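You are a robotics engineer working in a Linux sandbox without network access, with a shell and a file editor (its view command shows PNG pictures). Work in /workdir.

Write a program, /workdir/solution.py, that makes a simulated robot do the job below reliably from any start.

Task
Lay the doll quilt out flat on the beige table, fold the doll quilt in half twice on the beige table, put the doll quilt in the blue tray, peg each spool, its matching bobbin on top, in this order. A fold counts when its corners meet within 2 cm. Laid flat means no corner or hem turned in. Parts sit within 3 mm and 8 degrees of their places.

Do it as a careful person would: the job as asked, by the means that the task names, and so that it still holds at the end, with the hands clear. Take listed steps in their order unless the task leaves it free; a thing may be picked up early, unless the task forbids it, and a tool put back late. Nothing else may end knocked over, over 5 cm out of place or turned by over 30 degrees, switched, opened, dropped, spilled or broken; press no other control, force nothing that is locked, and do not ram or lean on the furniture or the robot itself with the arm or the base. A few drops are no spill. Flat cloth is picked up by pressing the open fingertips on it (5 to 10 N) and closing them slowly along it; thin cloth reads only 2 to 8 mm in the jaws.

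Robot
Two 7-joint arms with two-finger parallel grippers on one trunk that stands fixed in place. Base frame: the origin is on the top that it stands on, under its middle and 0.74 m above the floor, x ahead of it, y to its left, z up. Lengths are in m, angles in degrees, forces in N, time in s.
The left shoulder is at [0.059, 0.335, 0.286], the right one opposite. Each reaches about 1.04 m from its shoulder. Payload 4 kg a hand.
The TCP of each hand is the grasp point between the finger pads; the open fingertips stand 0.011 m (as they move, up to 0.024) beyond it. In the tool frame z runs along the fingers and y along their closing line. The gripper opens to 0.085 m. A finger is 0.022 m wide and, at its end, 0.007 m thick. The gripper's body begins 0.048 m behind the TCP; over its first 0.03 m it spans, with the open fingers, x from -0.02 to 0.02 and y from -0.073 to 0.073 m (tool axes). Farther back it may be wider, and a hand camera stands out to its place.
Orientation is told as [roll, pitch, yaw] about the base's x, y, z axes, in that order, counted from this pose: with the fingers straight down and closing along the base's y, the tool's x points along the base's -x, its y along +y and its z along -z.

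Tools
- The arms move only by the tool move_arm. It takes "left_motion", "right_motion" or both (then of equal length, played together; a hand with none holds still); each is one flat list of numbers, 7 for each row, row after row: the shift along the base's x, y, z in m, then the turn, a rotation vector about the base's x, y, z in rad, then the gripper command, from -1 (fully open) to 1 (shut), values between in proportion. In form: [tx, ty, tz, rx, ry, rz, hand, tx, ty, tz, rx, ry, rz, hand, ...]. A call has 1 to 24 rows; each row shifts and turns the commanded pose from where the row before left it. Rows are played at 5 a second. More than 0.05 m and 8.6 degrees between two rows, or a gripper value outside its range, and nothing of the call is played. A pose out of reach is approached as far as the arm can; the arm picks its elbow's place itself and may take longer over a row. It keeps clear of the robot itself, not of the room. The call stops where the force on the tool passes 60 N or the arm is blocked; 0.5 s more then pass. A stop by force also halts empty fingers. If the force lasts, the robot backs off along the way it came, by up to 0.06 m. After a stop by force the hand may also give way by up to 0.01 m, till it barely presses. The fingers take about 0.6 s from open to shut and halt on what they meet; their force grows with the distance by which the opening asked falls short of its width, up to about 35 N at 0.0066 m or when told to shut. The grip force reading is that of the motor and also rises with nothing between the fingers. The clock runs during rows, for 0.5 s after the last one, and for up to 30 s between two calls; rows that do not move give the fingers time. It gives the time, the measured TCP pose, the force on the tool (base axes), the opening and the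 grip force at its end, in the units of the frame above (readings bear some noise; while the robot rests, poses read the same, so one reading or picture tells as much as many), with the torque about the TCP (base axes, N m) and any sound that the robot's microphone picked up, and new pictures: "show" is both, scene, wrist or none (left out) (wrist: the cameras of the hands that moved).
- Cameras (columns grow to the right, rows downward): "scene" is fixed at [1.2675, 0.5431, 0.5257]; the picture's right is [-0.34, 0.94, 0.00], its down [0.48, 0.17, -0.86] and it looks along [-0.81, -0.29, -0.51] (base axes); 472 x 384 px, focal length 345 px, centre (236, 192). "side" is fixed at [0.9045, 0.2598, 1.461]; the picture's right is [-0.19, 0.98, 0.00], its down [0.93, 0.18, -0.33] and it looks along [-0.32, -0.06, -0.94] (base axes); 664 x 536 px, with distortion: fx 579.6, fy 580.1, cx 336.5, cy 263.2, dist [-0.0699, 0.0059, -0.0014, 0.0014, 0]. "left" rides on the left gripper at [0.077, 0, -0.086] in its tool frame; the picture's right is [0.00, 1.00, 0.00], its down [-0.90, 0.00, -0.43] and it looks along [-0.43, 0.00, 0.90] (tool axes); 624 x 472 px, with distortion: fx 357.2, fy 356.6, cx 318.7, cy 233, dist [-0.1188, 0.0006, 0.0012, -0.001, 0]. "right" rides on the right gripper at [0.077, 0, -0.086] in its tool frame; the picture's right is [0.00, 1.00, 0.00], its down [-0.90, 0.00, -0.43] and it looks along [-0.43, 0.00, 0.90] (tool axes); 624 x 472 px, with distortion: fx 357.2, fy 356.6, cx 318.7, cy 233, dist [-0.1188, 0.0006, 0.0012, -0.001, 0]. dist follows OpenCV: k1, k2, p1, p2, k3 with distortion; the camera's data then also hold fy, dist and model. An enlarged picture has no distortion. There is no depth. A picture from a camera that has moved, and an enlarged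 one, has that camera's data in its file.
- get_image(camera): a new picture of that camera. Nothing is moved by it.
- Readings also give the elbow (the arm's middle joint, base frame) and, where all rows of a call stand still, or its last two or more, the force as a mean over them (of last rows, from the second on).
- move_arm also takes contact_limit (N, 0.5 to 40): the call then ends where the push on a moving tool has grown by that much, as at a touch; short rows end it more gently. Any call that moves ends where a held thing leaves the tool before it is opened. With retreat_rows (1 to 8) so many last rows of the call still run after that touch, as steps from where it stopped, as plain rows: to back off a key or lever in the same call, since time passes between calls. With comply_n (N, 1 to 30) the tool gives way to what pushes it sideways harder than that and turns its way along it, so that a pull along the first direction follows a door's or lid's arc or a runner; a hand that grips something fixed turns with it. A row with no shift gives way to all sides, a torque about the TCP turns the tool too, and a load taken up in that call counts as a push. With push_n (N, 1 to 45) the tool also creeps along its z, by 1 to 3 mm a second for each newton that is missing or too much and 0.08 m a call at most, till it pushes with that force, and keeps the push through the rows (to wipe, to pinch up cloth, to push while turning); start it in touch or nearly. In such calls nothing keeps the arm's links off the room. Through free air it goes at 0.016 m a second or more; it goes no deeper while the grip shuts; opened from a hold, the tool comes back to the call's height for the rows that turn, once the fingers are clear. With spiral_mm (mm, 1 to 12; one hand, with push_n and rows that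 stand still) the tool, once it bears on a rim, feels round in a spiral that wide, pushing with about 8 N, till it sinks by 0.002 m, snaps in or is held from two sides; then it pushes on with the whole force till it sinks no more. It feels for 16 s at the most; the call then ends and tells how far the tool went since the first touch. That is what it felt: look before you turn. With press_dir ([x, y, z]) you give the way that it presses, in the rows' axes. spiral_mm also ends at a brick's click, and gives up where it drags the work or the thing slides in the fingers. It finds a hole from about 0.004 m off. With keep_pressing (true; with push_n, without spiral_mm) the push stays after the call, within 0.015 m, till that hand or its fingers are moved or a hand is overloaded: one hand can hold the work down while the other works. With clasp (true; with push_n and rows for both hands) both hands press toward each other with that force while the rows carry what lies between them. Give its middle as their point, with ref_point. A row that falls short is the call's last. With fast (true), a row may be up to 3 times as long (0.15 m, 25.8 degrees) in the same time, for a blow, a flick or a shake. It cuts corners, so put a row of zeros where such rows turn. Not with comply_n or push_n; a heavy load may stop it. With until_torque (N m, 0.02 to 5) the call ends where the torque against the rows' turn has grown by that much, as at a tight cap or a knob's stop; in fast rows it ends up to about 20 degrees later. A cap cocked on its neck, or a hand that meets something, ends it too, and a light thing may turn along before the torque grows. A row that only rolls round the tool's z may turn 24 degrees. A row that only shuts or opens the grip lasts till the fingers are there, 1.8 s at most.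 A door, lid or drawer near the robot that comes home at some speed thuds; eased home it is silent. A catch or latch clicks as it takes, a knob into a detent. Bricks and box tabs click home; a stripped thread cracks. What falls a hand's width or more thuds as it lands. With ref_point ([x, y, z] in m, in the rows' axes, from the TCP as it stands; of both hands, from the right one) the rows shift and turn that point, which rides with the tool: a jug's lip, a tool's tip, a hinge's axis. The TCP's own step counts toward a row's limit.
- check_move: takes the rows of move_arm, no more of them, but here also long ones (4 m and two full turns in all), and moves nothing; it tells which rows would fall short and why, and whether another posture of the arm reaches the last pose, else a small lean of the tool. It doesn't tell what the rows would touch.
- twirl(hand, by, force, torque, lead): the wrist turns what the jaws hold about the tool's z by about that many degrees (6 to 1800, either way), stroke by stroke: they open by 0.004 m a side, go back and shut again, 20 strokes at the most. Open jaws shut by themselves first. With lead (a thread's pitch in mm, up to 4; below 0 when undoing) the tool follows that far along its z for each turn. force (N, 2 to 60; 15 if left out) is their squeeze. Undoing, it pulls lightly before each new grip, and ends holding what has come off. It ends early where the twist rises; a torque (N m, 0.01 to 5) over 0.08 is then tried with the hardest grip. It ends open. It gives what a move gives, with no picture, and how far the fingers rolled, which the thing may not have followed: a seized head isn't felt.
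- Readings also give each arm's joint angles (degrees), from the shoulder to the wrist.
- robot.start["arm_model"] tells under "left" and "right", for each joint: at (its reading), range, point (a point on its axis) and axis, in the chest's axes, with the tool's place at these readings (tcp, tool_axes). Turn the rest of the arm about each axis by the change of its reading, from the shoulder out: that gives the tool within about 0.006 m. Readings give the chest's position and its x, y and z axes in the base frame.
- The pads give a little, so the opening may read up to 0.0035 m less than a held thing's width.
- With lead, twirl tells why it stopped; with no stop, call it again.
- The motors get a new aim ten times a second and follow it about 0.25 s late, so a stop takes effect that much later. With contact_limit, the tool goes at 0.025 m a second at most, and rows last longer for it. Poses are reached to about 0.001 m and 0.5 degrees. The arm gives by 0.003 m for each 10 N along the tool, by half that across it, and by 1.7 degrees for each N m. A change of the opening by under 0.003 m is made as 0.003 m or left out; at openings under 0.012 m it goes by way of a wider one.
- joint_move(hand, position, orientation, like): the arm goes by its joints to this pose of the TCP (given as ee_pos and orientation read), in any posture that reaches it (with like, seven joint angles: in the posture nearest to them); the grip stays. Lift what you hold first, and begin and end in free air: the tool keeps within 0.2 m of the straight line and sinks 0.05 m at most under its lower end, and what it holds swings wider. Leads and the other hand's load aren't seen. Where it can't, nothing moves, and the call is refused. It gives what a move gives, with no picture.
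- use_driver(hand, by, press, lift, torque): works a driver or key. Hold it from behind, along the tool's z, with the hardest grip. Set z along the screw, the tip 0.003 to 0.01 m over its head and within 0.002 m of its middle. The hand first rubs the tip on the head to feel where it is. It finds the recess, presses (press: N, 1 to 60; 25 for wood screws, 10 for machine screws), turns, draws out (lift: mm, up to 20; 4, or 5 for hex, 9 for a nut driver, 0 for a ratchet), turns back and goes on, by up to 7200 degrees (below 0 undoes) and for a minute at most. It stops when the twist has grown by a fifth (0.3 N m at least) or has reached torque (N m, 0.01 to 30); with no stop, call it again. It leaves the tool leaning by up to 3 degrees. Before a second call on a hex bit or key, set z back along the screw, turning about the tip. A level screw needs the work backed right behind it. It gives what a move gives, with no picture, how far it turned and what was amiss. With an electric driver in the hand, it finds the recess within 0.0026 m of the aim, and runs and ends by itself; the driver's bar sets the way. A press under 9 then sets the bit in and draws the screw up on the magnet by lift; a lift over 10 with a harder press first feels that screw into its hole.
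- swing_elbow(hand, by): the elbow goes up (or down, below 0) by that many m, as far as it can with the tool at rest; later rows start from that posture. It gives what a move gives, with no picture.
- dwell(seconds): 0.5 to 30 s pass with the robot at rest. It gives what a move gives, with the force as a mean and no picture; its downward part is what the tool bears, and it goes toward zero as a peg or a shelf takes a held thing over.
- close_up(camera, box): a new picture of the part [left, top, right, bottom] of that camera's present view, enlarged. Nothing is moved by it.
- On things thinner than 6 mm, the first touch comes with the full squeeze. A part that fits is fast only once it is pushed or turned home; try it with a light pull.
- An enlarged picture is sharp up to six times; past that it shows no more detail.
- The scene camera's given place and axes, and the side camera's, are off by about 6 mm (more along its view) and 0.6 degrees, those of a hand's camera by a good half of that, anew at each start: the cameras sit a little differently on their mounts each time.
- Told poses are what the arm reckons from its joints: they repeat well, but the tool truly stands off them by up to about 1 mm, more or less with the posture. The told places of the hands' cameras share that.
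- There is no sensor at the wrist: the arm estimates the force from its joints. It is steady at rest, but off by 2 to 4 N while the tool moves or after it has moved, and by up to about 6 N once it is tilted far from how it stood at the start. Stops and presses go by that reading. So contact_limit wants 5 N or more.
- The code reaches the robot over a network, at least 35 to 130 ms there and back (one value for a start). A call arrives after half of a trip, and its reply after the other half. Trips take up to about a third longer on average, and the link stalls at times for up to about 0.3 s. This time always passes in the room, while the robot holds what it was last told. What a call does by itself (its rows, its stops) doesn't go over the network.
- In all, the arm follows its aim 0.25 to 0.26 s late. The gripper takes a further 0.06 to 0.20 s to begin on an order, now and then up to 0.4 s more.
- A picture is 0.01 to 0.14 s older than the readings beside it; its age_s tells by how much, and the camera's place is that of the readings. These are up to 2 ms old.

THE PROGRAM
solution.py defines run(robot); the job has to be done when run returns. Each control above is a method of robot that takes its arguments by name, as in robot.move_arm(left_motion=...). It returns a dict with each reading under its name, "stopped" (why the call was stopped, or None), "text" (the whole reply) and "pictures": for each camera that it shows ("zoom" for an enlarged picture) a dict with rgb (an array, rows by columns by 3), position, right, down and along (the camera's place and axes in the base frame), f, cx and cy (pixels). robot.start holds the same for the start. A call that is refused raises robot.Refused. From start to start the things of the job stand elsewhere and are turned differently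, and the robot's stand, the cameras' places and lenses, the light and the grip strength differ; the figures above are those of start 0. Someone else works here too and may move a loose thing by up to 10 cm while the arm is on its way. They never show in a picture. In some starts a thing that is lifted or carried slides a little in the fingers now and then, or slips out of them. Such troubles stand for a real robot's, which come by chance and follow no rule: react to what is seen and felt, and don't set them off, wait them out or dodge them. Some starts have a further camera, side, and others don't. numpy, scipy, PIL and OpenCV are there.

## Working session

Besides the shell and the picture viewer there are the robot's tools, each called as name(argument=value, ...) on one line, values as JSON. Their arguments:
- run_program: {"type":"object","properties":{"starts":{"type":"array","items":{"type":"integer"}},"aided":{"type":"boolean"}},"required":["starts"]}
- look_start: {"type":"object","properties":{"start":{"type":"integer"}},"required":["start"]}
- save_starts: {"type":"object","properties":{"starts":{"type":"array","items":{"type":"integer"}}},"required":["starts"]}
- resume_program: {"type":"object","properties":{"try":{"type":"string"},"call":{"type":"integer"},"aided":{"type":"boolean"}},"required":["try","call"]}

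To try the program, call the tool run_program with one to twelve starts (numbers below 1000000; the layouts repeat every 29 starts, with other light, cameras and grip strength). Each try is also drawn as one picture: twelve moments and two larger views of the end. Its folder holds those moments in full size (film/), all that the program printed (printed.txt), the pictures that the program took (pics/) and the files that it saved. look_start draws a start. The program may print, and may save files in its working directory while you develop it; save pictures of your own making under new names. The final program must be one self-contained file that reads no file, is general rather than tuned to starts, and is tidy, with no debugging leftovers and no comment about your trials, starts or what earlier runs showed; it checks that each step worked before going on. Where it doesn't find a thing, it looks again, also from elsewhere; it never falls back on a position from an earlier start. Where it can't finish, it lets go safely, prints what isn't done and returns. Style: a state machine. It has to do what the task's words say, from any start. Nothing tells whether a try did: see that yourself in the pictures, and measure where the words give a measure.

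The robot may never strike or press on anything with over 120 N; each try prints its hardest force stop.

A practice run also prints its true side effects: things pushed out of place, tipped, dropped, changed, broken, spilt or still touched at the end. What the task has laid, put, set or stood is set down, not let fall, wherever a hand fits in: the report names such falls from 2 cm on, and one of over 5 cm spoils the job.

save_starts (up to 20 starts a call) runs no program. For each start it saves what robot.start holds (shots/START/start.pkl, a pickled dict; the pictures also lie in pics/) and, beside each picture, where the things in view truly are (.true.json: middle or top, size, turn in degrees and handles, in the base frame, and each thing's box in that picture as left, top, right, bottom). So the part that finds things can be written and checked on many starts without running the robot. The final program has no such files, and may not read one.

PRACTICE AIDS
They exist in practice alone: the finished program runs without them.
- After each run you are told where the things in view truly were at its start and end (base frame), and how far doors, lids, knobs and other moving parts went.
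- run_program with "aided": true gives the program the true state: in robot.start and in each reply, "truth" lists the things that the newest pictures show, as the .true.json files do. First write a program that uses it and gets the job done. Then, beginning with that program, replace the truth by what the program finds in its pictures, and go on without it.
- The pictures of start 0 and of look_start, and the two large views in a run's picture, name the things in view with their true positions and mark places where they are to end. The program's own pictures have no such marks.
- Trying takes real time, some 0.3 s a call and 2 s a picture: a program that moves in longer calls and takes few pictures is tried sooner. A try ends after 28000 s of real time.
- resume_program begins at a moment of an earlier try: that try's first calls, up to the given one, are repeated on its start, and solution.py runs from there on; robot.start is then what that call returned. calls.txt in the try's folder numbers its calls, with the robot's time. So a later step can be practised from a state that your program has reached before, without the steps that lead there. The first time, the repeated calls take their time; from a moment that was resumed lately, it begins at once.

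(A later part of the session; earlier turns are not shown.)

```bash
cd /workdir && cat dev/dbg.py dev/r_all.py dev/r_q.py dev/fl.sh dev/build.sh; bash dev/fl.sh 083; bash dev/fl.sh 082
```

```text
import pickle, time, traceback
PAR = {}
_LOG = open('log.txt', 'w'); _S = dict(n=0, truth=None, t=0, t0=time.time(), hard=0, calls=0)
def log(*a): print('%6.1f' % _S['t'], *a, file=_LOG, flush=True)
def keep(view, hand):
    _S['n'] += 1; name = 'v%03d_%s' % (_S['n'], hand)
    pic = dict(view.picture); ok, png = cv2.imencode('.png', pic.pop('rgb')[..., ::-1]); open(name + '.png', 'wb').write(png.tobytes())
    pickle.dump((pic, view.tcp, view.tool, view.gap, view.mount, view.cast, _S['truth']), open(name + '.pkl', 'wb'))
    log('   pic', name)
def T(name):
    return (_S.get('all') or {}).get(name)
def true_top(key):
    t = T(key[0] + (' quilting spool' if key[1] == 'spool' else ' bobbin'))
    return t and (t['centre'][:2], t['foot_top_z'], t['tilt'])
def true_rect(name):
    t = T(name); return t and (t['centre'][:2], t['yaw'])
def true_over(self, part):
    if not _S.get('all'): return None
    s = T('peg stand'); t = true_top((part.colour, part.kind))
    pegs = peg_places(Rect(np.array(s['centre'][:2]), s['yaw'], STAND_SIZE))
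    return min((np.round((np.array(t[0]) - p) * 1000, 1) for p in pegs), key=norm), t[1:]
def qtruth():
    q = T('doll quilt')
    if not q: return ''
    C = np.array(q['own_corners']); D = np.linalg.norm(C[:, None] - C[None], axis=-1)
    uv = [(int(round(c[:2] @ U * 1000)), int(round(c[:2] @ V * 1000)), int(round(c[2] * 1000))) for c in C]
    pairs = min(max(D[0, 1], D[2, 3]), max(D[0, 3], D[1, 2]))
    return 'Q %s open %.2f top %.3f pair %.0f all %.0f' % (uv, q['lies_open'], q['top_z'], pairs * 1000, D.max() * 1000)
def mark(tag, arms):
    if _S.get('state') in (State.FOLD_ONCE, State.FOLD_TWICE, State.STOW) and T('doll quilt'):
        return log('  ', tag, 'gaps', [arms.gap(h) for h in HANDS], 'R', (arms.pos('right')[:2] @ np.c_[U, V] * 1000).round().tolist(), round(arms.pos('right')[2] * 1000), qtruth())
    log('  ', tag, 'j3', [round(arms.joints(h)[2]) for h in HANDS], 'gaps', [arms.gap(h) for h in HANDS], 'Fz', [arms.read[h + '_ft_force'][2] for h in HANDS], qtruth())
def enter(state):
    a = _S['job'].arms; _S['state'] = state
    log('== %s  real %.0f calls %d' % (state.name, time.time() - _S['t0'], _S['calls']), 'j3', [a.joints(h)[2] for h in HANDS], 'elbow v %.3f' % (np.array(a.read['left_elbow'][:2]) @ V))
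    job = _S['job']; q = job.scene.quilt
    pickle.dump((state.name, job.eyes.mounts, job.eyes.cast, {k: (vars(v) if hasattr(v, '__dict__') else v) for k, v in vars(job.scene).items() if k in ('tray', 'stand', 'board')},
                 {k: vars(v) for k, v in job.scene.parts.items()}, job.scene.pegged, job.cloth.area and vars(job.cloth.area), job.arms.grip), open('state_%03d.pkl' % _S['calls'], 'wb'))
    if PAR.get('stop') and PAR['stop'](state): raise StopIteration
def show(q):
    if q is None: return log('quilt None')
    log('quilt area %.3f flat %s box %s %.1f' % (q.area / QUILT_SIDE**2, q.flat, np.round(q.box.size, 4), q.box.angle),
        'hem %.2f' % q.is_hem.mean(), qtruth())
    st = _S.get('state'); eyes = _S['job'].eyes
    ks = {State.FOLD_TWICE: (0, 3), State.STOW: (0,)}.get(st, range(4) if q.share > 0.93 and PAR.get('zoom') else ())
    C = [q.corners[k] for k in ks]
    if st is State.CHECK_TRAY and T('doll quilt'): C = [q.corners[np.linalg.norm(q.corners - corners().mean(0), axis=1).argmin()]]
    n0 = _S['n']
    for c in C if PAR.get('zoom') else []:
        try: eyes.enlarge(at(c + 0.025 * unit(q.centre - c), 0.005), 0.055)
        except Exception as e: log('zoom failed', e)
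    P = q.plan; im = np.ascontiguousarray(P.rgb[..., ::-1].clip(0, 255).astype(np.uint8))
    px = lambda p: tuple(np.round(P.pixel(p)).astype(int).tolist())
    for p in q.outline: cv2.circle(im, px(p), 0, (0, 0, 0), -1)
    for p in q.outline[q.is_hem]: cv2.circle(im, px(p), 1, (0, 255, 0), -1)
    for e in q.edges: cv2.line(im, px(e.points[0]), px(e.points[-1]), (255, 0, 0), 1)
    for c in (T('doll quilt') or {}).get('own_corners', []): cv2.drawMarker(im, px(np.array(c)), (0, 0, 255), 0, 9, 2)
    c = np.array(px(q.centre)).clip(260, im.shape[0] - 260)
    cv2.imwrite('q%03d.jpg' % n0, im[c[1] - 260:c[1] + 260, c[0] - 260:c[0] + 260][::-1])
class Spy:
    def __init__(s, robot):
        s._r = robot; s.start = robot.start; s.Refused = robot.Refused; s.seen(robot.start)
    def seen(s, r):
        _S['t'] = r.get('time_s', _S['t'])
        if r.get('truth'):
            _S['truth'] = r['truth']; _S.setdefault('all', {}).update({t['name']: t for t in r['truth']})
    def __getattr__(s, name):
        def call(**k):
            r = getattr(s._r, name)(**k); s.seen(r); _S['calls'] += 1
            if 'left_elbow' in r and np.array(r['left_elbow'][:2]) @ V > 0.225: log('   ELBOW v %.3f' % (np.array(r['left_elbow'][:2]) @ V), r['left_ee_pos'], r['left_joint angles'])
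            if r.get('stopped') and 'as much as was asked' not in r['stopped'] or 0: log('   STOP', r['stopped'][:150])
            return r
        return call
def start_no():
    import os, re
    m = re.search(r'start(\d+)', os.getcwd()); return int(m.group(1)) if m else -1
def go(robot, state=None, setup=None):
    job = _S['job'] = Job(Spy(robot))
    try:
        if setup: setup(job)
        job.run(*([state] if state else []))
    except StopIteration: log('STOPPED by harness')
    except Exception: log(traceback.format_exc()); print(traceback.format_exc()[-600:])
    log('END real %.0f calls %d' % (time.time() - _S['t0'], _S['calls']), qtruth())
def restore(job, path):
    import glob
    name, mounts, cast, rects, parts, pegged, area, grip = pickle.load(open(glob.glob(path)[0], 'rb'))
    job.eyes.mounts, job.eyes.cast = mounts, cast
    for k, v in rects.items(): setattr(job.scene, k, v and Rect(**v))
    job.scene.parts = {k: Part(**v) for k, v in parts.items()}; job.scene.pegged = pegged
    job.cloth.area = area and Rect(**area); job.arms.grip = grip; job.scene.seen_from = {k: 0.45 for k in rects}
    return State[name]
def corners():
    return np.array(T('doll quilt')['own_corners'])[:, :2]
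def run_no():
    import os, re
    m = re.search(r'(\d+)_start', os.getcwd()); return int(m.group(1)) if m else -1
def snap(tag, half=0.16):
    job = _S['job']; r = job.robot._r; P = _S.get('scenecam') or _S.setdefault('scenecam', r.get_image(camera='scene')['pictures']['scene'])
    c = np.array(T("doll quilt")["centre"]); c[2] = min(job.arms.pos(h)[2] for h in HANDS); c[2] = max(c[2] / 2, 0.02)
    d = c - np.array(P['position']); z = d @ P['along']; x, y = P['cx'] + P['f'] * (d @ P['right']) / z, P['cy'] + P['f'] * (d @ P['down']) / z; w = P['f'] * half / z
    im = r.close_up(camera='scene', box=[int(x - w), int(y - w * 0.8), int(x + w), int(y + w * 0.8)])['pictures']['zoom']['rgb']
    _S['snaps'] = _S.get('snaps', 0) + 1; cv2.imwrite('s%02d_%s.jpg' % (_S['snaps'], tag), im[..., ::-1])
def rel(tag):
    a = _S['job'].arms; C = np.array(T('doll quilt')['own_corners']); L, R = a.pos('left'), a.pos('right')
    s = unit((L - R)[:2]); f = -across(s); m = (L + R) / 2
    D = np.linalg.norm(C[:, None] - C[None], axis=-1).max()
    log('REL %-8s' % tag, [(int((c - m)[:2] @ f * 1000), int((c - m)[:2] @ s * 1000), int(c[2] * 1000)) for c in C], 'all %.0f' % (D * 1000), 'top %.0f' % (T('doll quilt')['top_z'] * 1000), 'gaps', a.gap('left'), a.gap('right'))
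def zoom(tag, hand, p, half=0.03):
    job = _S['job']; v = _S.get('zv' + hand)
    if v is None or norm(v.tcp - job.arms.pos(hand)) > 0.01: v = _S['zv' + hand] = job.eyes.look(hand)
    c = v.pixels(np.array(p)); w = half / norm(p - v.origin) * v.focal[0]
    im = job.robot._r.close_up(camera=hand, box=[int(max(c[0] - w, 0)), int(max(c[1] - w * 0.75, 0)), int(min(c[0] + w, 623)), int(min(c[1] + w * 0.75, 471))])['pictures']['zoom']['rgb']
    _S['snaps'] = _S.get('snaps', 0) + 1; cv2.imwrite('s%02d_%s.jpg' % (_S['snaps'], tag), im[..., ::-1])
def resume(robot, name):
    job = _S['job'] = Job(Spy(robot)); _S['state'] = State.FOLD_TWICE
    run, call = name.split('@'); return job, restore(job, '/workdir/runs/%s/state_%03d.pkl' % (run, int(call)))
AFTER1 = {18: '053_start18@75', 23: '053_start23@88', 4: '053_start4@107', 5: '053_start5@107', 13: '053_start13@108', 7: '053_start7@125', 6: '053_start6@152', 3: '053_start3@155', 9: '053_start9@173'}

def run(robot):
    TRIES.update({State.FLATTEN: 22, State.FOLD_ONCE: 2, State.FOLD_TWICE: 3, State.STOW: 3, State.PEG: 8, State.CHECK_PEGS: 8})
    PAR.update(slack=0.012, noredo=1)
    go(robot)

def run(robot):
    TRIES.update({State.FLATTEN: 17, State.FOLD_ONCE: 2, State.FOLD_TWICE: 3, State.STOW: 3})
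    PAR.update(slack=0.012, noredo=1, stop=lambda s: s is State.PEG or s is State.FLATTEN and _S['t'] > 430)
    go(robot)
#!/bin/bash
# compact story of each try of a run number
for d in /workdir/runs/$1_*; do echo -n "$(basename $d): "; python3 - $d/log.txt <<'PY'
import sys,re
out=[]
for l in open(sys.argv[1]):
    m=re.search(r'quilt area (\S+) flat (\S+) box \[(\S+)\s+(\S+)\s*\].*pair (\d+) all (\d+)',l) or re.search(r'quilt area (\S+) flat (\S+) box \[(\S+)\s+(\S+)\s*\]',l)
    if m:
        out.append(m.group(1)[:4].lstrip('0')+('F' if m.group(2)=='True' else ''))
        if st in('FOLD_TWICE','SQUARE_UP','STOW','CHECK_TRAY'): out.append('[%.0fx%.0f %s]'%(float(m.group(3))*1e3,float(m.group(4))*1e3,m.group(5 if st=='FOLD_TWICE' else 6) if m.lastindex>4 else ''))
    m=re.search(r'== (\S+).*calls (\d+)',l)
    if m:
        if m.group(1)!='FLATTEN' and (not out or m.group(1)!=st): out.append(m.group(1)+'@'+m.group(2))
        st=m.group(1)
    m=re.search(r'SPREAD (\S+) (\S+) (.*?) \[',l)
    if m: out.append('L(%s,%s%s)'%(m.group(1).lstrip('0'),m.group(2),''.join(','+w for w in m.group(3).replace('quarter turn','QT').replace('turn over','TO').split() if w!='spread')))
    m=re.search(r'curls \[(.*?)\].*Q \[(.*?)\]',l) or re.search(r'curls \[(.*?)\]()',l)
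    if m and len(m.group(1).split())==4: out.append('c%.0f/z%s'%(1000*max(map(float,m.group(1).split())),max([int(z) for z in re.findall(r'(-?\d+)\)',m.group(2))] or [''])))
    if 'TOW ' in l and 'STOW' not in l: out.append('T')
    if 'DRAPE' in l: out.append('D')
    if 'SMOOTH' in l: out.append('S')
    if 'WIPE' in l: out.append('W')
    if 'IRON' in l and out[-1]!='I': out.append('I')
    if 'SWING' in l: out.append('SWING')
    if 'STRIP' in l: out.append('STRIP')
    if 'MISHAP' in l: out.append('<%s>'%l.split('MISHAP')[1].strip()[:60])
    if 'Traceback' in l: out.append('CRASH')
    if 'ELBOW' in l: out.append('ELBOW')
    if 'END' in l: out.append(l.split('Q')[0].strip())
print(' '.join(out))
PY
done
#!/bin/bash
# build.sh [harness]  -> solution.py ; "final" strips the debug lines
cd /workdir
if [ "$1" = final ]; then cat src/*.py | grep -v '#DBG' > solution.py
else cat src/*.py dev/dbg.py dev/$1.py > solution.py; fi
python3 -m py_compile solution.py && python3 -m pyflakes solution.py 2>/dev/null | head
083_start53: SURVEY@0 CLEAR@9 .26 T .39 L(.282,0.09,stretch) .37 L(.276,1.0,stretch) .71 S .94 W .94 I c9/z8 .95 S .96F I c8/z8 .96F FOLD_ONCE@159 FOLD_TWICE@170 .47 [166x344 29] STOW@189 .25 [172x176 50] .25 D .20 D .25 D .31 L(.303,0.67,lw) .51 L(.206,0.81) .56 L(.291,1.0) .77 S .78 L(.331,1.0) .80 S .80 L(.333,1.0) .82 S .98F I c5/z8 .98F FOLD_ONCE@398 FOLD_TWICE@409 .49 [169x337 11] STOW@428 .24 [169x171 12] CHECK_TRAY@451 .26 [176x172 9] PEG@454 CHECK_PEGS@470 PEG@472 CHECK_PEGS@489 PEG@491 CHECK_PEGS@507 PEG@509 CHECK_PEGS@526 936.3 END real 2485 calls 531
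083_start71: SURVEY@0 CLEAR@7 .27 T .44 L(.279,1.0) .87 S .96F I c4/z3 .97F FOLD_ONCE@74 FOLD_TWICE@85 .49 [168x339 9] STOW@104 .24 [171x168 14] CHECK_TRAY@127 .25 [173x169 11] PEG@130 CHECK_PEGS@147 PEG@149 CHECK_PEGS@165 PEG@167 CHECK_PEGS@183 PEG@185 CHECK_PEGS@201 388.3 END real 1091 calls 206
083_start72: SURVEY@0 CLEAR@7 .31 T .43 L(.269,1.0) .76 S .87 L(.331,1.0,lw,QT) .87 S .89 L(.324,1.0,lw,QT) .92 S .97 W .95 L(.327,1.0,lw,QT) .79 L(.243,1.0) .79 S .90 S .92 W .93 S .95 L(.297,1.0) .80 S .80 L(.326,1.0) .97 S .99 W .99 L(.301,1.0,over,TO) .77 L(.331,1.0) .86 S 626.6 END real 1686 calls 322
083_start73: SURVEY@0 CLEAR@9 .23 T .44 L(.294,1.0) .81 S .96 S .97F I c4/z6 .97F FOLD_ONCE@103 FOLD_TWICE@114 .49 [167x339 11] STOW@133 .25 [172x168 12] CHECK_TRAY@155 .26 [174x172 11] PEG@158 CHECK_PEGS@174 PEG@176 CHECK_PEGS@192 PEG@194 CHECK_PEGS@210 PEG@212 CHECK_PEGS@228 384.3 END real 1014 calls 233
083_start78: SURVEY@0 CLEAR@9 .24 T .41 L(.22,1.0) .72 L(.248,0.97) .83 S .98 W .98F I c9/z10 .98F FOLD_ONCE@101 FOLD_TWICE@112 .49 [168x341 17] STOW@131 .24 [172x167 16] CHECK_TRAY@153 .26 [181x179 25] PEG@156 CHECK_PEGS@172 PEG@174 CHECK_PEGS@190 PEG@192 CHECK_PEGS@208 PEG@210 CHECK_PEGS@226 420.1 END real 1124 calls 231
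083_start79: SURVEY@0 CLEAR@6 <the teal bobbin isn't in the hand> .26 T .37 L(.253,0.91) .84 S .87 L(.33,1.0,lw,QT) .90 S .92 S .93 L(.33,1.0) .77 L(.327,0.78) .64 L(.335,0.04) .80 S .91 S .91 L(.333,1.0) .77 S .78 L(.329,1.0) .72 S .95 W .95 L(.305,1.0,over,TO) .71 L(.323,1.0) .85 S .97 W .97F I c12/z14 .97F FOLD_ONCE@346 FOLD_TWICE@357 .48 [168x343 27] STOW@376 .24 [172x168 38] CHECK_TRAY@398 .23 [178x168 48] PEG@401 CHECK_PEGS@417 PEG@419 <the orange bobbin isn't in the hand> CHECK_PEGS@449 PEG@451 CHECK_PEGS@467 PEG@469 CHECK_PEGS@485 861.3 END real 2141 calls 490
083_start81: SURVEY@0 CLEAR@7 .30 T .48 L(.304,1.0) .72 S .86 L(.331,1.0,lw,QT) .78 L(.249,1.0) .70 S .86 L(.317,1.0,lw,QT) <the right hand has no cloth> .83 S .88 L(.322,1.0,lw,QT) .85 S .86 L(.28,1.0) .78 S .86 L(.298,1.0) .74 S .87 L(.31,1.0) .79 S .86 L(.296,0.98) .75 S .88 S .88 L(.308,1.0) .75 S .87 L(.298,1.0) 585.5 END real 1817 calls 339
083_start90: SURVEY@0 CLEAR@7 .32 T .61 L(.327,1.0) .84 S .97F I c3/z3 .97F FOLD_ONCE@79 FOLD_TWICE@90 .49 [168x336 8] STOW@109 .24 [170x166 11] CHECK_TRAY@131 .24 [174x170 12] PEG@134 CHECK_PEGS@154 PEG@156 <the orange bobbin isn't in the hand> CHECK_PEGS@187 PEG@189 CHECK_PEGS@205 PEG@207 CHECK_PEGS@223 369.3 END real 985 calls 228
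083_start94: SURVEY@0 CLEAR@7 .27 T .40 L(.266,0.93) .77 S .95 I c3/z5 .95 S .96F I c3/z3 .96F FOLD_ONCE@116 FOLD_TWICE@127 .48 [165x344 24] STOW@146 .31 [183x269 238] .31 D .34 L(.34,0.03,stretch) .39 L(.248,1.0,stretch) .58 L(.267,1.0) .82 S .95 I c3/z4 .95 S .96F I c2/z3 .96F FOLD_ONCE@302 FOLD_TWICE@313 .49 [170x334 6] STOW@332 .25 [172x173 9] CHECK_TRAY@354 .26 [175x172 7] PEG@357 CHECK_PEGS@373 PEG@375 CHECK_PEGS@391 PEG@393 CHECK_PEGS@409 PEG@411 CHECK_PEGS@427 726.0 END real 2024 calls 432
083_start96: SURVEY@0 CLEAR@7 .26 T .45 L(.31,1.0) .81 S .95 S .97F I c4/z4 .97F FOLD_ONCE@90 FOLD_TWICE@101 .48 [167x338 10] STOW@121 .24 [170x168 13] CHECK_TRAY@144 .26 [174x173 13] PEG@147 CHECK_PEGS@163 PEG@165 CHECK_PEGS@181 PEG@183 CHECK_PEGS@199 PEG@201 CHECK_PEGS@217 386.4 END real 1069 calls 222
083_start97: SURVEY@0 CLEAR@8 .25 T ELBOW .36 L(.246,1.0) <the left hand falls short> <the left hand falls short> <the left hand falls short> <the left hand falls short> <the left hand falls short> <the left hand falls short> <the left hand falls short> <the left hand falls short> <the left hand falls short> <the left hand falls short> <the left hand falls short> <the left hand falls short> <the left hand falls short> <the left hand falls short> <the left hand falls short> <the left hand falls short> <the left hand falls short> <the left hand falls short> <the left hand falls short> <the left hand falls short> <the left hand falls short> 76.6 END real 172 calls 45
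083_start99: SURVEY@0 CLEAR@9 .25 T .48 L(.313,0.83) .74 S .91 L(.332,1.0,lw,QT) .90 S .95 W .95 I c5/z2 .96 S .98F I c6/z2 .98F FOLD_ONCE@147 FOLD_TWICE@158 .49 [168x340 11] STOW@177 .25 [171x170 8] CHECK_TRAY@199 .23 [176x166 12] PEG@202 CHECK_PEGS@218 PEG@220 CHECK_PEGS@236 PEG@238 CHECK_PEGS@254 PEG@256 CHECK_PEGS@273 478.2 END real 1283 calls 278
082_start53: SURVEY@0 CLEAR@13 .26 T .40 L(.278,0.07,stretch) .33 L(.26,0.65,stretch) .31 D .27 L(.363,0.39,stretch) ELBOW ELBOW ELBOW <stopped in row 3 (left hand): the arm was blocked (upper arm> ELBOW <stopped in row 9 (left hand): the arm was blocked (upper arm> ELBOW ELBOW .40 L(.248,1.0,stretch) <the left hand falls short> ELBOW <stopped in row 9 (left hand): the arm was blocked (upper arm> ELBOW ELBOW .25 D ELBOW ELBOW <the left hand falls short> ELBOW <stopped in row 14 (left hand): the arm was blocked (upper ar> ELBOW <stopped in row 2 (left hand): the arm was blocked (upper arm> ELBOW ELBOW .17 D ELBOW ELBOW <the left hand falls short> ELBOW <stopped in row 14 (left hand): the arm was blocked (upper ar> ELBOW <stopped in row 2 (left hand): the arm was blocked (upper arm> ELBOW ELBOW .18 D ELBOW <the left hand falls short> ELBOW ELBOW ELBOW ELBOW .18 D ELBOW <the left hand falls short> ELBOW ELBOW ELBOW ELBOW .18 D ELBOW <the left hand falls short> ELBOW 434.5 END real 1271 calls 198
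082_start54: SURVEY@0 CLEAR@6 .27 T .34 L(.26,1.0) .74 S .85 L(.326,1.0,lw,QT) .92 S .95 S .97F I c6/z7 .97F FOLD_ONCE@137 FOLD_TWICE@148 .48 [168x336 4] STOW@167 .24 [170x169 6] CHECK_TRAY@189 .24 [175x174 14] PEG@192 352.9 END real 979 calls 192
082_start55: SURVEY@0 CLEAR@7 .26 T .54 L(.308,1.0) <stopped in row 3 (left hand): the held thing left the tool; > .21 D .37 L(.235,1.0,stretch) .71 S .80 L(.308,0.88,lw,over,QT) .82 L(.329,1.0) .84 S .98F I c6/z9 .98F FOLD_ONCE@154 <stopped in row 2 (left hand): the held thing left the tool; > .92 .92 S .97 S .98F I c6/z9 .98F 397.2 END real 1081 calls 220
082_start56: SURVEY@0 CLEAR@9 .26 T ELBOW .38 L(.218,0.71) .60 L(.24,1.0) .66 L(.293,0.95) .64 L(.245,1.0) .72 S .86 L(.334,1.0) .76 S .77 L(.327,1.0) .80 S .80 L(.331,1.0) .81 S .98F I c2/z3 .99F FOLD_ONCE@253 FOLD_TWICE@264 .49 [167x339 5] STOW@283 .24 [169x170 10] CHECK_TRAY@306 .26 [175x174 11] PEG@309 553.0 END real 1682 calls 309
082_start58: SURVEY@0 CLEAR@6 .25 T .43 L(.248,1.0) .70 S .78 L(.303,1.0) .71 S .71 L(.285,1.0) .77 S .88 L(.328,1.0,lw,QT) .94 S .97 W .97 L(.314,1.0,over,TO) .77 L(.33,1.0) .91 S .98F I c5/z10 .98F FOLD_ONCE@230 FOLD_TWICE@241 .49 [168x336 6] STOW@260 .24 [171x167 17] CHECK_TRAY@282 .26 [172x175 22] PEG@285 556.7 END real 1622 calls 285
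082_start59: SURVEY@0 CLEAR@7 .26 T .40 L(.276,1.0) .82 S .97F I c4/z3 .97F FOLD_ONCE@74 FOLD_TWICE@85 .49 [168x337 7] STOW@104 .24 [172x166 11] CHECK_TRAY@126 .26 [173x175 11] PEG@129 246.6 END real 696 calls 129
082_start60: SURVEY@0 CLEAR@6 .29 T .44 L(.272,1.0) .72 S .85 L(.331,1.0,lw,QT) .94 S .96 W .96 L(.329,1.0,over,TO) .77 L(.325,1.0) .96F I c5/z5 .97F FOLD_ONCE@159 FOLD_TWICE@170 .49 [168x341 10] STOW@189 .25 [172x170 12] CHECK_TRAY@212 .25 [174x170 8] PEG@215 424.1 END real 1214 calls 215
082_start62: SURVEY@0 CLEAR@7 .30 T .48 L(.288,1.0) .75 S .87 L(.331,1.0,lw,QT) .92 S .96 W .96F I c8/z9 .96F FOLD_ONCE@128 FOLD_TWICE@139 .49 [168x340 10] STOW@158 .24 [175x168 10] CHECK_TRAY@180 .25 [178x170 20] PEG@183 350.9 END real 884 calls 183
082_start63: SURVEY@0 CLEAR@6 .28 T .37 L(.267,1.0) .76 S .89 L(.327,1.0) .83 S .98F I c6/z7 .98F FOLD_ONCE@101 FOLD_TWICE@112 .48 [168x340 9] STOW@131 .24 [170x167 16] CHECK_TRAY@154 .26 [174x174 13] PEG@157 302.8 END real 854 calls 157
082_start64: SURVEY@0 CLEAR@7 .28 T .49 L(.311,1.0) .83 S .96 I c4/z1 .96F FOLD_ONCE@89 <stopped in row 2 (left hand): the held thing left the tool; > .90 .90 S .96 S .97F I c4/z1 .97F 250.0 END real 589 calls 151
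082_start66: SURVEY@0 CLEAR@7 <the teal bobbin isn't under the hand> .28 T .55 L(.277,1.0) .73 S .87 L(.332,1.0,lw,QT) .94 S .98F I c8/z4 .98F FOLD_ONCE@131 FOLD_TWICE@142 .49 [168x336 11] STOW@161 .24 [172x168 9] CHECK_TRAY@183 .26 [177x173 12] PEG@186 348.8 END real 928 calls 186
082_start69: SURVEY@0 CLEAR@7 .27 T .31 L(.235,1.0) .82 S .95 I c5/z5 .95F FOLD_ONCE@85 FOLD_TWICE@96 .48 [168x338 10] STOW@115 .24 [169x167 12] CHECK_TRAY@138 .26 [175x174 14] PEG@141 271.7 END real 728 calls 141
```

```bash
cd /workdir && cat dev/qm.py dev/c3.py; grep -n "==\|quilt area\|SPREAD\|SMOOTH\|stretch" runs/083_start81/log.txt | head -40 | cut -c1-220; grep -n "SHORT\|SPREAD" runs/083_start97/log.txt | head -5 | cut -c1-700
```

```text
import sys,glob,cv2,numpy as np
sys.path.insert(0,'/workdir/dev'); from mont import mont
# qm.py run cols size starts... : one row of quilt plans per start
run,cols,size=sys.argv[1],int(sys.argv[2]),int(sys.argv[3]); ims=[];lab=[]
for s in sys.argv[4:]:
    s,_,skip=s.partition(':'); fs=sorted(glob.glob('/workdir/runs/%s_start%s/q*.jpg'%(run,s)))[int(skip or 0):][:cols]
    ims+=[cv2.imread(f)[15:-15,15:-15] for f in fs]+[np.zeros((9,9,3),np.uint8)]*(cols-len(fs)); lab+=[s+' '+f[-7:-4] for f in fs]+['']*(cols-len(fs))
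cv2.imwrite('/tmp/m.png',mont(ims,cols,size,size,lab))

def run(robot):
    job, st = resume(robot, '075_start51@166'); cloth = job.cloth; arms = job.arms
    try:
        _S['state'] = State.FLATTEN; job.moves = ['quarter turn']
        q = cloth.look()
        log(cloth.spread(q, [e for e in q.edges if abs(e.inward @ U) > 0.8], lengthwise=True))
        q = cloth.look(); cloth.smooth(q); q = cloth.look(); cloth.press_corners(q); q = cloth.look()
        _S['state'] = State.FOLD_ONCE
        cloth.fold_once(q); q = cloth.look(); cloth.fold_twice(q); q = cloth.look()
    except Exception: log(traceback.format_exc())
1:   0.0 == SURVEY  real 0 calls 0 j3 [22.3, -71.1] elbow v 0.138
16:  16.7 == CLEAR  real 36 calls 7 j3 [-30.5, -24.6] elbow v 0.208
28:  38.3 == CLEAR  real 77 calls 20 j3 [-6.9, -24.6] elbow v -0.077
30:  38.3 == FLATTEN  real 77 calls 20 j3 [-6.9, -24.6] elbow v -0.077
32:  40.7 quilt area 0.305 flat False box [0.1951 0.2347] 54.3 hem 0.61 Q [(723, -72, 1), (680, -138, 1), (595, 38, 1), (773, 88, 1)] open 0.31 top 0.068 pair 184 all 245
38:  49.2 == FLATTEN  real 125 calls 28 j3 [20.3, -24.7] elbow v 0.054
40:  51.1 quilt area 0.484 flat False box [0.3074 0.2454] 78.0 hem 0.61 Q [(691, -95, 1), (641, -146, 1), (366, -59, 1), (616, 97, 1)] open 0.49 top 0.055 pair 289 all 327
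41:  51.1 SPREAD 0.304 1.0   spread [(0.615, 0.057, 0), (0.399, -0.078, 0)]
49:  67.4 stretch 0.251 0.262
54:  80.8 == FLATTEN  real 311 calls 45 j3 [28.8, 20.3] elbow v 0.088
59:  86.8 quilt area 0.721 flat False box [0.3034 0.2973] 43.6 hem 0.61 Q [(569, -310, 1), (274, -284, 1), (280, 0, 1), (569, -17, 2)] open 0.75 top 0.034 pair 293 all 423
60:  86.8 SMOOTH 0.121 -1.0
68: 100.3 == FLATTEN  real 363 calls 58 j3 [23.8, 22.8] elbow v -0.119
71: 106.0 quilt area 0.867 flat False box [0.3107 0.3334] 46.4 hem 0.75 Q [(588, -395, 1), (290, -379, 1), (282, -71, 1), (578, -61, 13)] open 0.88 top 0.019 pair 298 all 445
72: 106.0 SPREAD 0.331 1.0 lw  quarter turn [(0.578, -0.097, 0), (0.582, -0.353, 16)]
80: 123.8 stretch 0.204 0.243
85: 137.9 == FLATTEN  real 484 calls 76 j3 [18.9, 32.9] elbow v -0.100
89: 148.0 quilt area 0.783 flat False box [0.3293 0.3079] 42.6 hem 0.47 Q [(331, -318, 1), (291, -20, 1), (603, -54, 1), (554, -317, 1)] open 0.79 top 0.030 pair 301 all 397
90: 148.0 SPREAD 0.249 1.0   spread [(0.546, -0.297, -1), (0.345, -0.286, 1)]
98: 163.8 stretch 0.203 0.21
103: 177.2 == FLATTEN  real 644 calls 95 j3 [12.8, 9.5] elbow v -0.089
106: 181.5 quilt area 0.701 flat False box [0.3133 0.2759] 41.5 hem 0.61 Q [(327, -337, 1), (308, -76, 2), (605, -104, 1), (571, -337, 1)] open 0.71 top 0.033 pair 262 all 371
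107: 181.5 SMOOTH 0.105 1.0
115: 193.4 == FLATTEN  real 683 calls 106 j3 [11.7, 3.8] elbow v 0.117
118: 199.8 quilt area 0.864 flat False box [0.3244 0.3293] 47.7 hem 0.76 Q [(319, -323, 1), (280, 3, 3), (607, -6, 1), (571, -296, 1)] open 0.88 top 0.024 pair 327 all 429
119: 199.8 SPREAD 0.317 1.0 lw  quarter turn [(0.284, -0.039, 26), (0.301, -0.28, 0)]
128: 215.8 == FLATTEN  real 743 calls 119 j3 [-1.2, 9.9] elbow v 0.211
130: 221.1 quilt area 0.837 flat False box [0.3224 0.3252] 46.1 hem 0.75 Q [(288, -312, 1), (274, -20, 3), (600, 0, 1), (569, -295, 1)] open 0.84 top 0.023 pair 296 all 441
131: 221.1 SMOOTH 0.13 -1.0
139: 232.8 == FLATTEN  real 785 calls 130 j3 [21.4, 7.8] elbow v -0.117
141: 238.5 quilt area 0.880 flat False box [0.3167 0.3354] 44.1 hem 0.75 Q [(286, -393, 1), (291, -66, 4), (608, -86, 1), (572, -377, 1)] open 0.91 top 0.026 pair 317 all 445
142: 238.5 SPREAD 0.322 1.0 lw  quarter turn [(0.297, -0.107, 0), (0.293, -0.354, 0)]
150: 256.0 stretch 0.198 0.24
155: 268.5 == FLATTEN  real 867 calls 148 j3 [-7.2, 24.8] elbow v 0.139
157: 274.6 quilt area 0.853 flat False box [0.316 0.337] 44.9 hem 0.72 Q [(279, -30, 1), (549, -47, 1), (579, -353, 1), (302, -330, 1)] open 0.86 top 0.025 pair 278 all 441
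158: 274.6 SMOOTH 0.146 1.0
166: 286.5 == FLATTEN  real 902 calls 159 j3 [8.8, 8.2] elbow v 0.129
168: 291.1 quilt area 0.869 flat False box [0.3138 0.3372] 47.2 hem 0.73 Q [(279, 30, 1), (568, 23, 1), (600, -279, 1), (325, -269, 1)] open 0.89 top 0.023 pair 289 all 446
169: 291.1 SPREAD 0.28 1.0   spread [(0.58, -0.246, 0), (0.348, -0.267, 0)]
177: 305.0 stretch 0.229 0.238
35:  46.6 SPREAD 0.246 1.0   spread [(0.565, -0.063, -7), (0.464, 0.048, 31)]
36:  54.8    SHORT left [0.5292 0.3495 0.1701] [ 4.44000e-01  3.54000e-01  1.00000e-01  1.77029e+02 -6.99100e+00
51:  55.8    SHORT left [0.522  0.3803 0.1838] [  0.46   0.53   0.25 225.     0.     0.  ] [-27.1, 36.4, -35.7, 86.8, 21.9, 69.6, -17.7] time_s: 55.8
63:  56.5    SHORT left [0.5222 0.3799 0.1836] [  0.46   0.53   0.25 225.    -0.     0.  ] [-27.0, 36.4, -35.7, 86.8, 21.9, 69.7, -17.7] time_s: 56.5
75:  57.4    SHORT left [0.5221 0.3798 0.1836] [  0.46   0.53   0.25 225.     0.    -0.  ] [-27.1, 36.4, -35.7, 86.8, 21.9, 69.7, -17.7] time_s: 57.4
```

```bash
cd /workdir && cat src/b_vision.py | sed -n 100,230p
```

```text
    @staticmethod
    def grid(centre, half, z, step):
        ticks = np.arange(-half, half + step / 2, step)
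        x, y = np.meshgrid(centre[0] + ticks, centre[1] + ticks)
        return np.stack([x, y, np.full_like(x, z)], -1)

    def plan(self, centre, half, z, step):
        points = self.grid(centre, half, z, step)
        return Plan(points, self.colours(points), self.sees(points), step)

    def overview(self, z):
        """A coarse plan of about all that the picture shows."""
        return self.plan(self.slide(self.origin + self.axes[2], z), 0.85 * self.origin[2], z, 0.002)

    def slide(self, point, z):
        """Where the line of sight through a point meets another height."""
        ray = point - self.origin
        return self.origin + ray * (z - self.origin[2]) / ray[2]


def fit_mount(view):
    """How far the camera sits from its told place, found from the outline of the open fingers."""
    edge, outward = [], []
    for side in (-1, 1):
        corners = view.tcp + (FINGER_OUTLINE * [1, side, 1]) @ view.tool.T
        for a, b in zip(corners, corners[1:]):
            edge += [a + (b - a) * t for t in np.linspace(0.2, 0.8, 10)]
            outward += [side * across(unit(view.pixels(b) - view.pixels(a)))] * 10
    edge, outward = np.array(edge), np.array(outward)
    light = cv2.GaussianBlur(view.rgb.max(2), (0, 0), 0.8)

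    def contrast(shifts_mm, width):
        pixels = view.pixels(edge - (0.001 * shifts_mm @ view.tool.T)[..., None, :])
        step = sample(light, pixels + outward * width) - sample(light, pixels - outward * width)
        return np.sqrt(np.maximum(step, 0) + 5).mean(-1)

    shifts = np.array(np.meshgrid(*[np.arange(-14, 14.1, 0.7)] * 3)).reshape(3, -1).T
    best = shifts[contrast(shifts, 1.5).argmax()]
    fine = best + shifts[abs(shifts).max(1) < 7.1] / 6
    return view.mount + 0.001 * fine[contrast(fine, 0.7).argmax()]


def triangulate(sightings):
    """The point nearest to the lines of sight (view, point), and by how much they miss it."""
    flats = [np.eye(3) - np.outer(*[unit(p - view.origin)] * 2) for view, p in sightings]
    point = np.linalg.solve(sum(flats), sum(f @ p for f, (_, p) in zip(flats, sightings)))
    return point, max(norm(f @ (point - p)) for f, (_, p) in zip(flats, sightings))


def fit_rect(plan, mask, size, least):
    """The rectangle of this size that best covers the mask.

    None if the mask fills under least of it, or if much of it lies outside the picture.
    """
    if (mask & plan.seen).sum() * plan.step**2 < least * size[0] * size[1]:
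        return None
    reach = int(np.hypot(*size) / 2 / plan.step) + 4
    solid = cv2.blur((mask & plan.seen).astype(np.float32), (reach, reach), borderType=cv2.BORDER_CONSTANT)
    window = tuple(slice(max(i - 2 * reach, 0), i + 2 * reach) for i in np.unravel_index(solid.argmax(), solid.shape))
    plan, mask = Plan(plan.points[window], plan.rgb[window], plan.seen[window], plan.step), mask[window]
    weight = np.where(plan.seen, np.where(mask, 1.0, -0.5), 0.0).astype(np.float32)
    offsets = View.grid((0, 0), reach * plan.step, 0, plan.step)

    def best_at(angle):
        depth = Rect(np.zeros(2), angle, size).distance(offsets) / plan.step
        kernel = (1.5 * np.clip(0.5 - depth, 0, 1) - 0.5 * np.clip(3.5 - depth, 0, 1)).astype(np.float32)
        fit = cv2.filter2D(weight, -1, kernel, borderType=cv2.BORDER_CONSTANT)
        _, score, _, pixel = cv2.minMaxLoc(fit)
        return score, angle, pixel

    _, angle, _ = max(map(best_at, range(0, 180, 6)))
    _, angle, pixel = max(map(best_at, np.arange(angle - 4, angle + 5)))
    rect = Rect(plan.xy(pixel), float(angle), size)
    seen = plan.seen & (rect.distance(plan.points) < 0)
    cells = size[0] * size[1] / plan.step**2
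    return rect if (mask & seen).sum() > least * cells and seen.sum() > 0.85 * cells else None


def camera_at(point, yaw, lean):
    """The way point of an open hand that has its camera at a point."""
    tilt = leaning(yaw, lean)
    return dict(p=point - tool_axes(yaw, tilt) @ CAMERA_IN_TOOL, yaw=yaw, tilt=tilt, gap=FULL_GAP)


class Eyes:
    """Takes pictures with the hand cameras; the first few of each also calibrate it."""

    def __init__(self, arms):
        self.arms = arms
        self.mounts = {h: [] for h in HANDS}
        self.cast = {}
        self.last = self.last_hand = None

    def look(self, hand):
        picture = self.arms.robot.get_image(camera=hand)["pictures"][hand]
        view = View(picture, self.arms.pos(hand), self.arms.axes(hand), self.arms.gap(hand),
                    np.zeros(3), self.cast.get(hand))
        self.cast[hand] = view.cast
        if len(self.mounts[hand]) < 5 and view.gap > FULL_GAP - 0.001:
            self.mounts[hand].append(fit_mount(view))
            log('mount', hand, self.mounts[hand][-1].round(4))  #DBG
        if self.mounts[hand]:
            view.mount = np.median(self.mounts[hand], 0)
        keep(view, hand)  #DBG
        self.last, self.last_hand = view, hand
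        return view

    def enlarge(self, point, half):
        """An enlarged part of the last picture, so far round a point."""
        view = self.last
        middle, reach = view.pixels(point), half * view.focal[0] / norm(point - view.origin)
        box = np.clip([middle - reach, middle + reach], 0, view.rgb.shape[1::-1]).astype(int)
        picture = self.arms.robot.close_up(camera=self.last_hand, box=box.ravel().tolist())["pictures"]["zoom"]
        view = View(picture, view.tcp, view.tool, view.gap, view.mount, view.cast)
        keep(view, 'zoom')  #DBG
        return view

    def look_down(self, hand, xy, height, yaw=None):
        """Takes a picture of a spot, with open fingers, from as nearly straight above as the arm can."""
        for yaw in [yaw] * (yaw is not None) + [easy_yaw(hand, xy)]:
            for slant in sorted(range(-20, 31, 2), key=abs):
                way = camera_at(at(xy + height * np.tan(np.radians(slant)) * along(yaw), height), yaw, CAMERA_PITCH + slant)
                if in_reach(hand, way["p"], yaw, way["tilt"]):
                    self.arms.travel(hand, **way, height=min(way["p"][2], 0.15))
                    if way["p"][2] > 0.2:
                        self.arms.straighten(hand)
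                    return self.look(hand)
        raise Mishap("the camera can't be brought over the spot")
```

```bash
cd /workdir && python3 dev/qm.py 083 6 320 81:1 72:1 79:1 99:1 && sed -n 30,50p runs/083_start97/log.txt | cut -c1-400
```

```text
  38.8    pic v006_left
  41.6    ELBOW v 0.254 [0.3673, 0.4198, 0.3279] [62.2, -10.3, 66.2, 106.5, 13.8, 73.3, -44.3]
  46.6 straighten left [62.2, -10.3, 66.2, 106.5, 13.8, 73.3, -44.3] [-18.1, -1.9, -3.9, 104.9, 2.6, 71.7, -31.4] [ 0.     -0.0001 -0.0003]
  46.6    pic v007_left
  46.6 quilt area 0.367 flat False box [0.2224 0.2699] 84.8 hem 0.51 Q [(643, -91, 1), (590, -134, 1), (332, -28, 1), (467, 88, 2)] open 0.38 top 0.052 pair 178 all 318
  46.6 SPREAD 0.246 1.0   spread [(0.565, -0.063, -7), (0.464, 0.048, 31)]
  54.8    SHORT left [0.5292 0.3495 0.1701] [ 4.44000e-01  3.54000e-01  1.00000e-01  1.77029e+02 -6.99100e+00
  3.63000e-01] [-23.7, 39.5, -37.4, 85.3, 23.7, 70.7, -15.0] time_s: 54.8
left_ee_pos: [0.5292, 0.3495, 0.1701]
left_orientation: [-0.2, -6.9, 177.0]
left_ft_force: [1.5, -2.2, 1.4]
left_moment: [0.29, 0.21, -0.04]
left_finger_gap: 0.05
left_finger_force: 0.1
left_joint angles: [-23.7, 39.5, -37.4, 85.3, 23.7, 70.7, -15.0]
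left_elbow: [0.2999, 0.443, 0.613]
right_ee_pos: [0.232, 0.3103, 0.1759]
right_orientation: [7.7, 27.5, -166.6]
right_ft_force: [-0.2, -
  54.8 MISHAP the left hand falls short
  54.8 == FLATTEN  real 140 calls 23 j3 [-37.4, 41.6] elbow v 0.101
```

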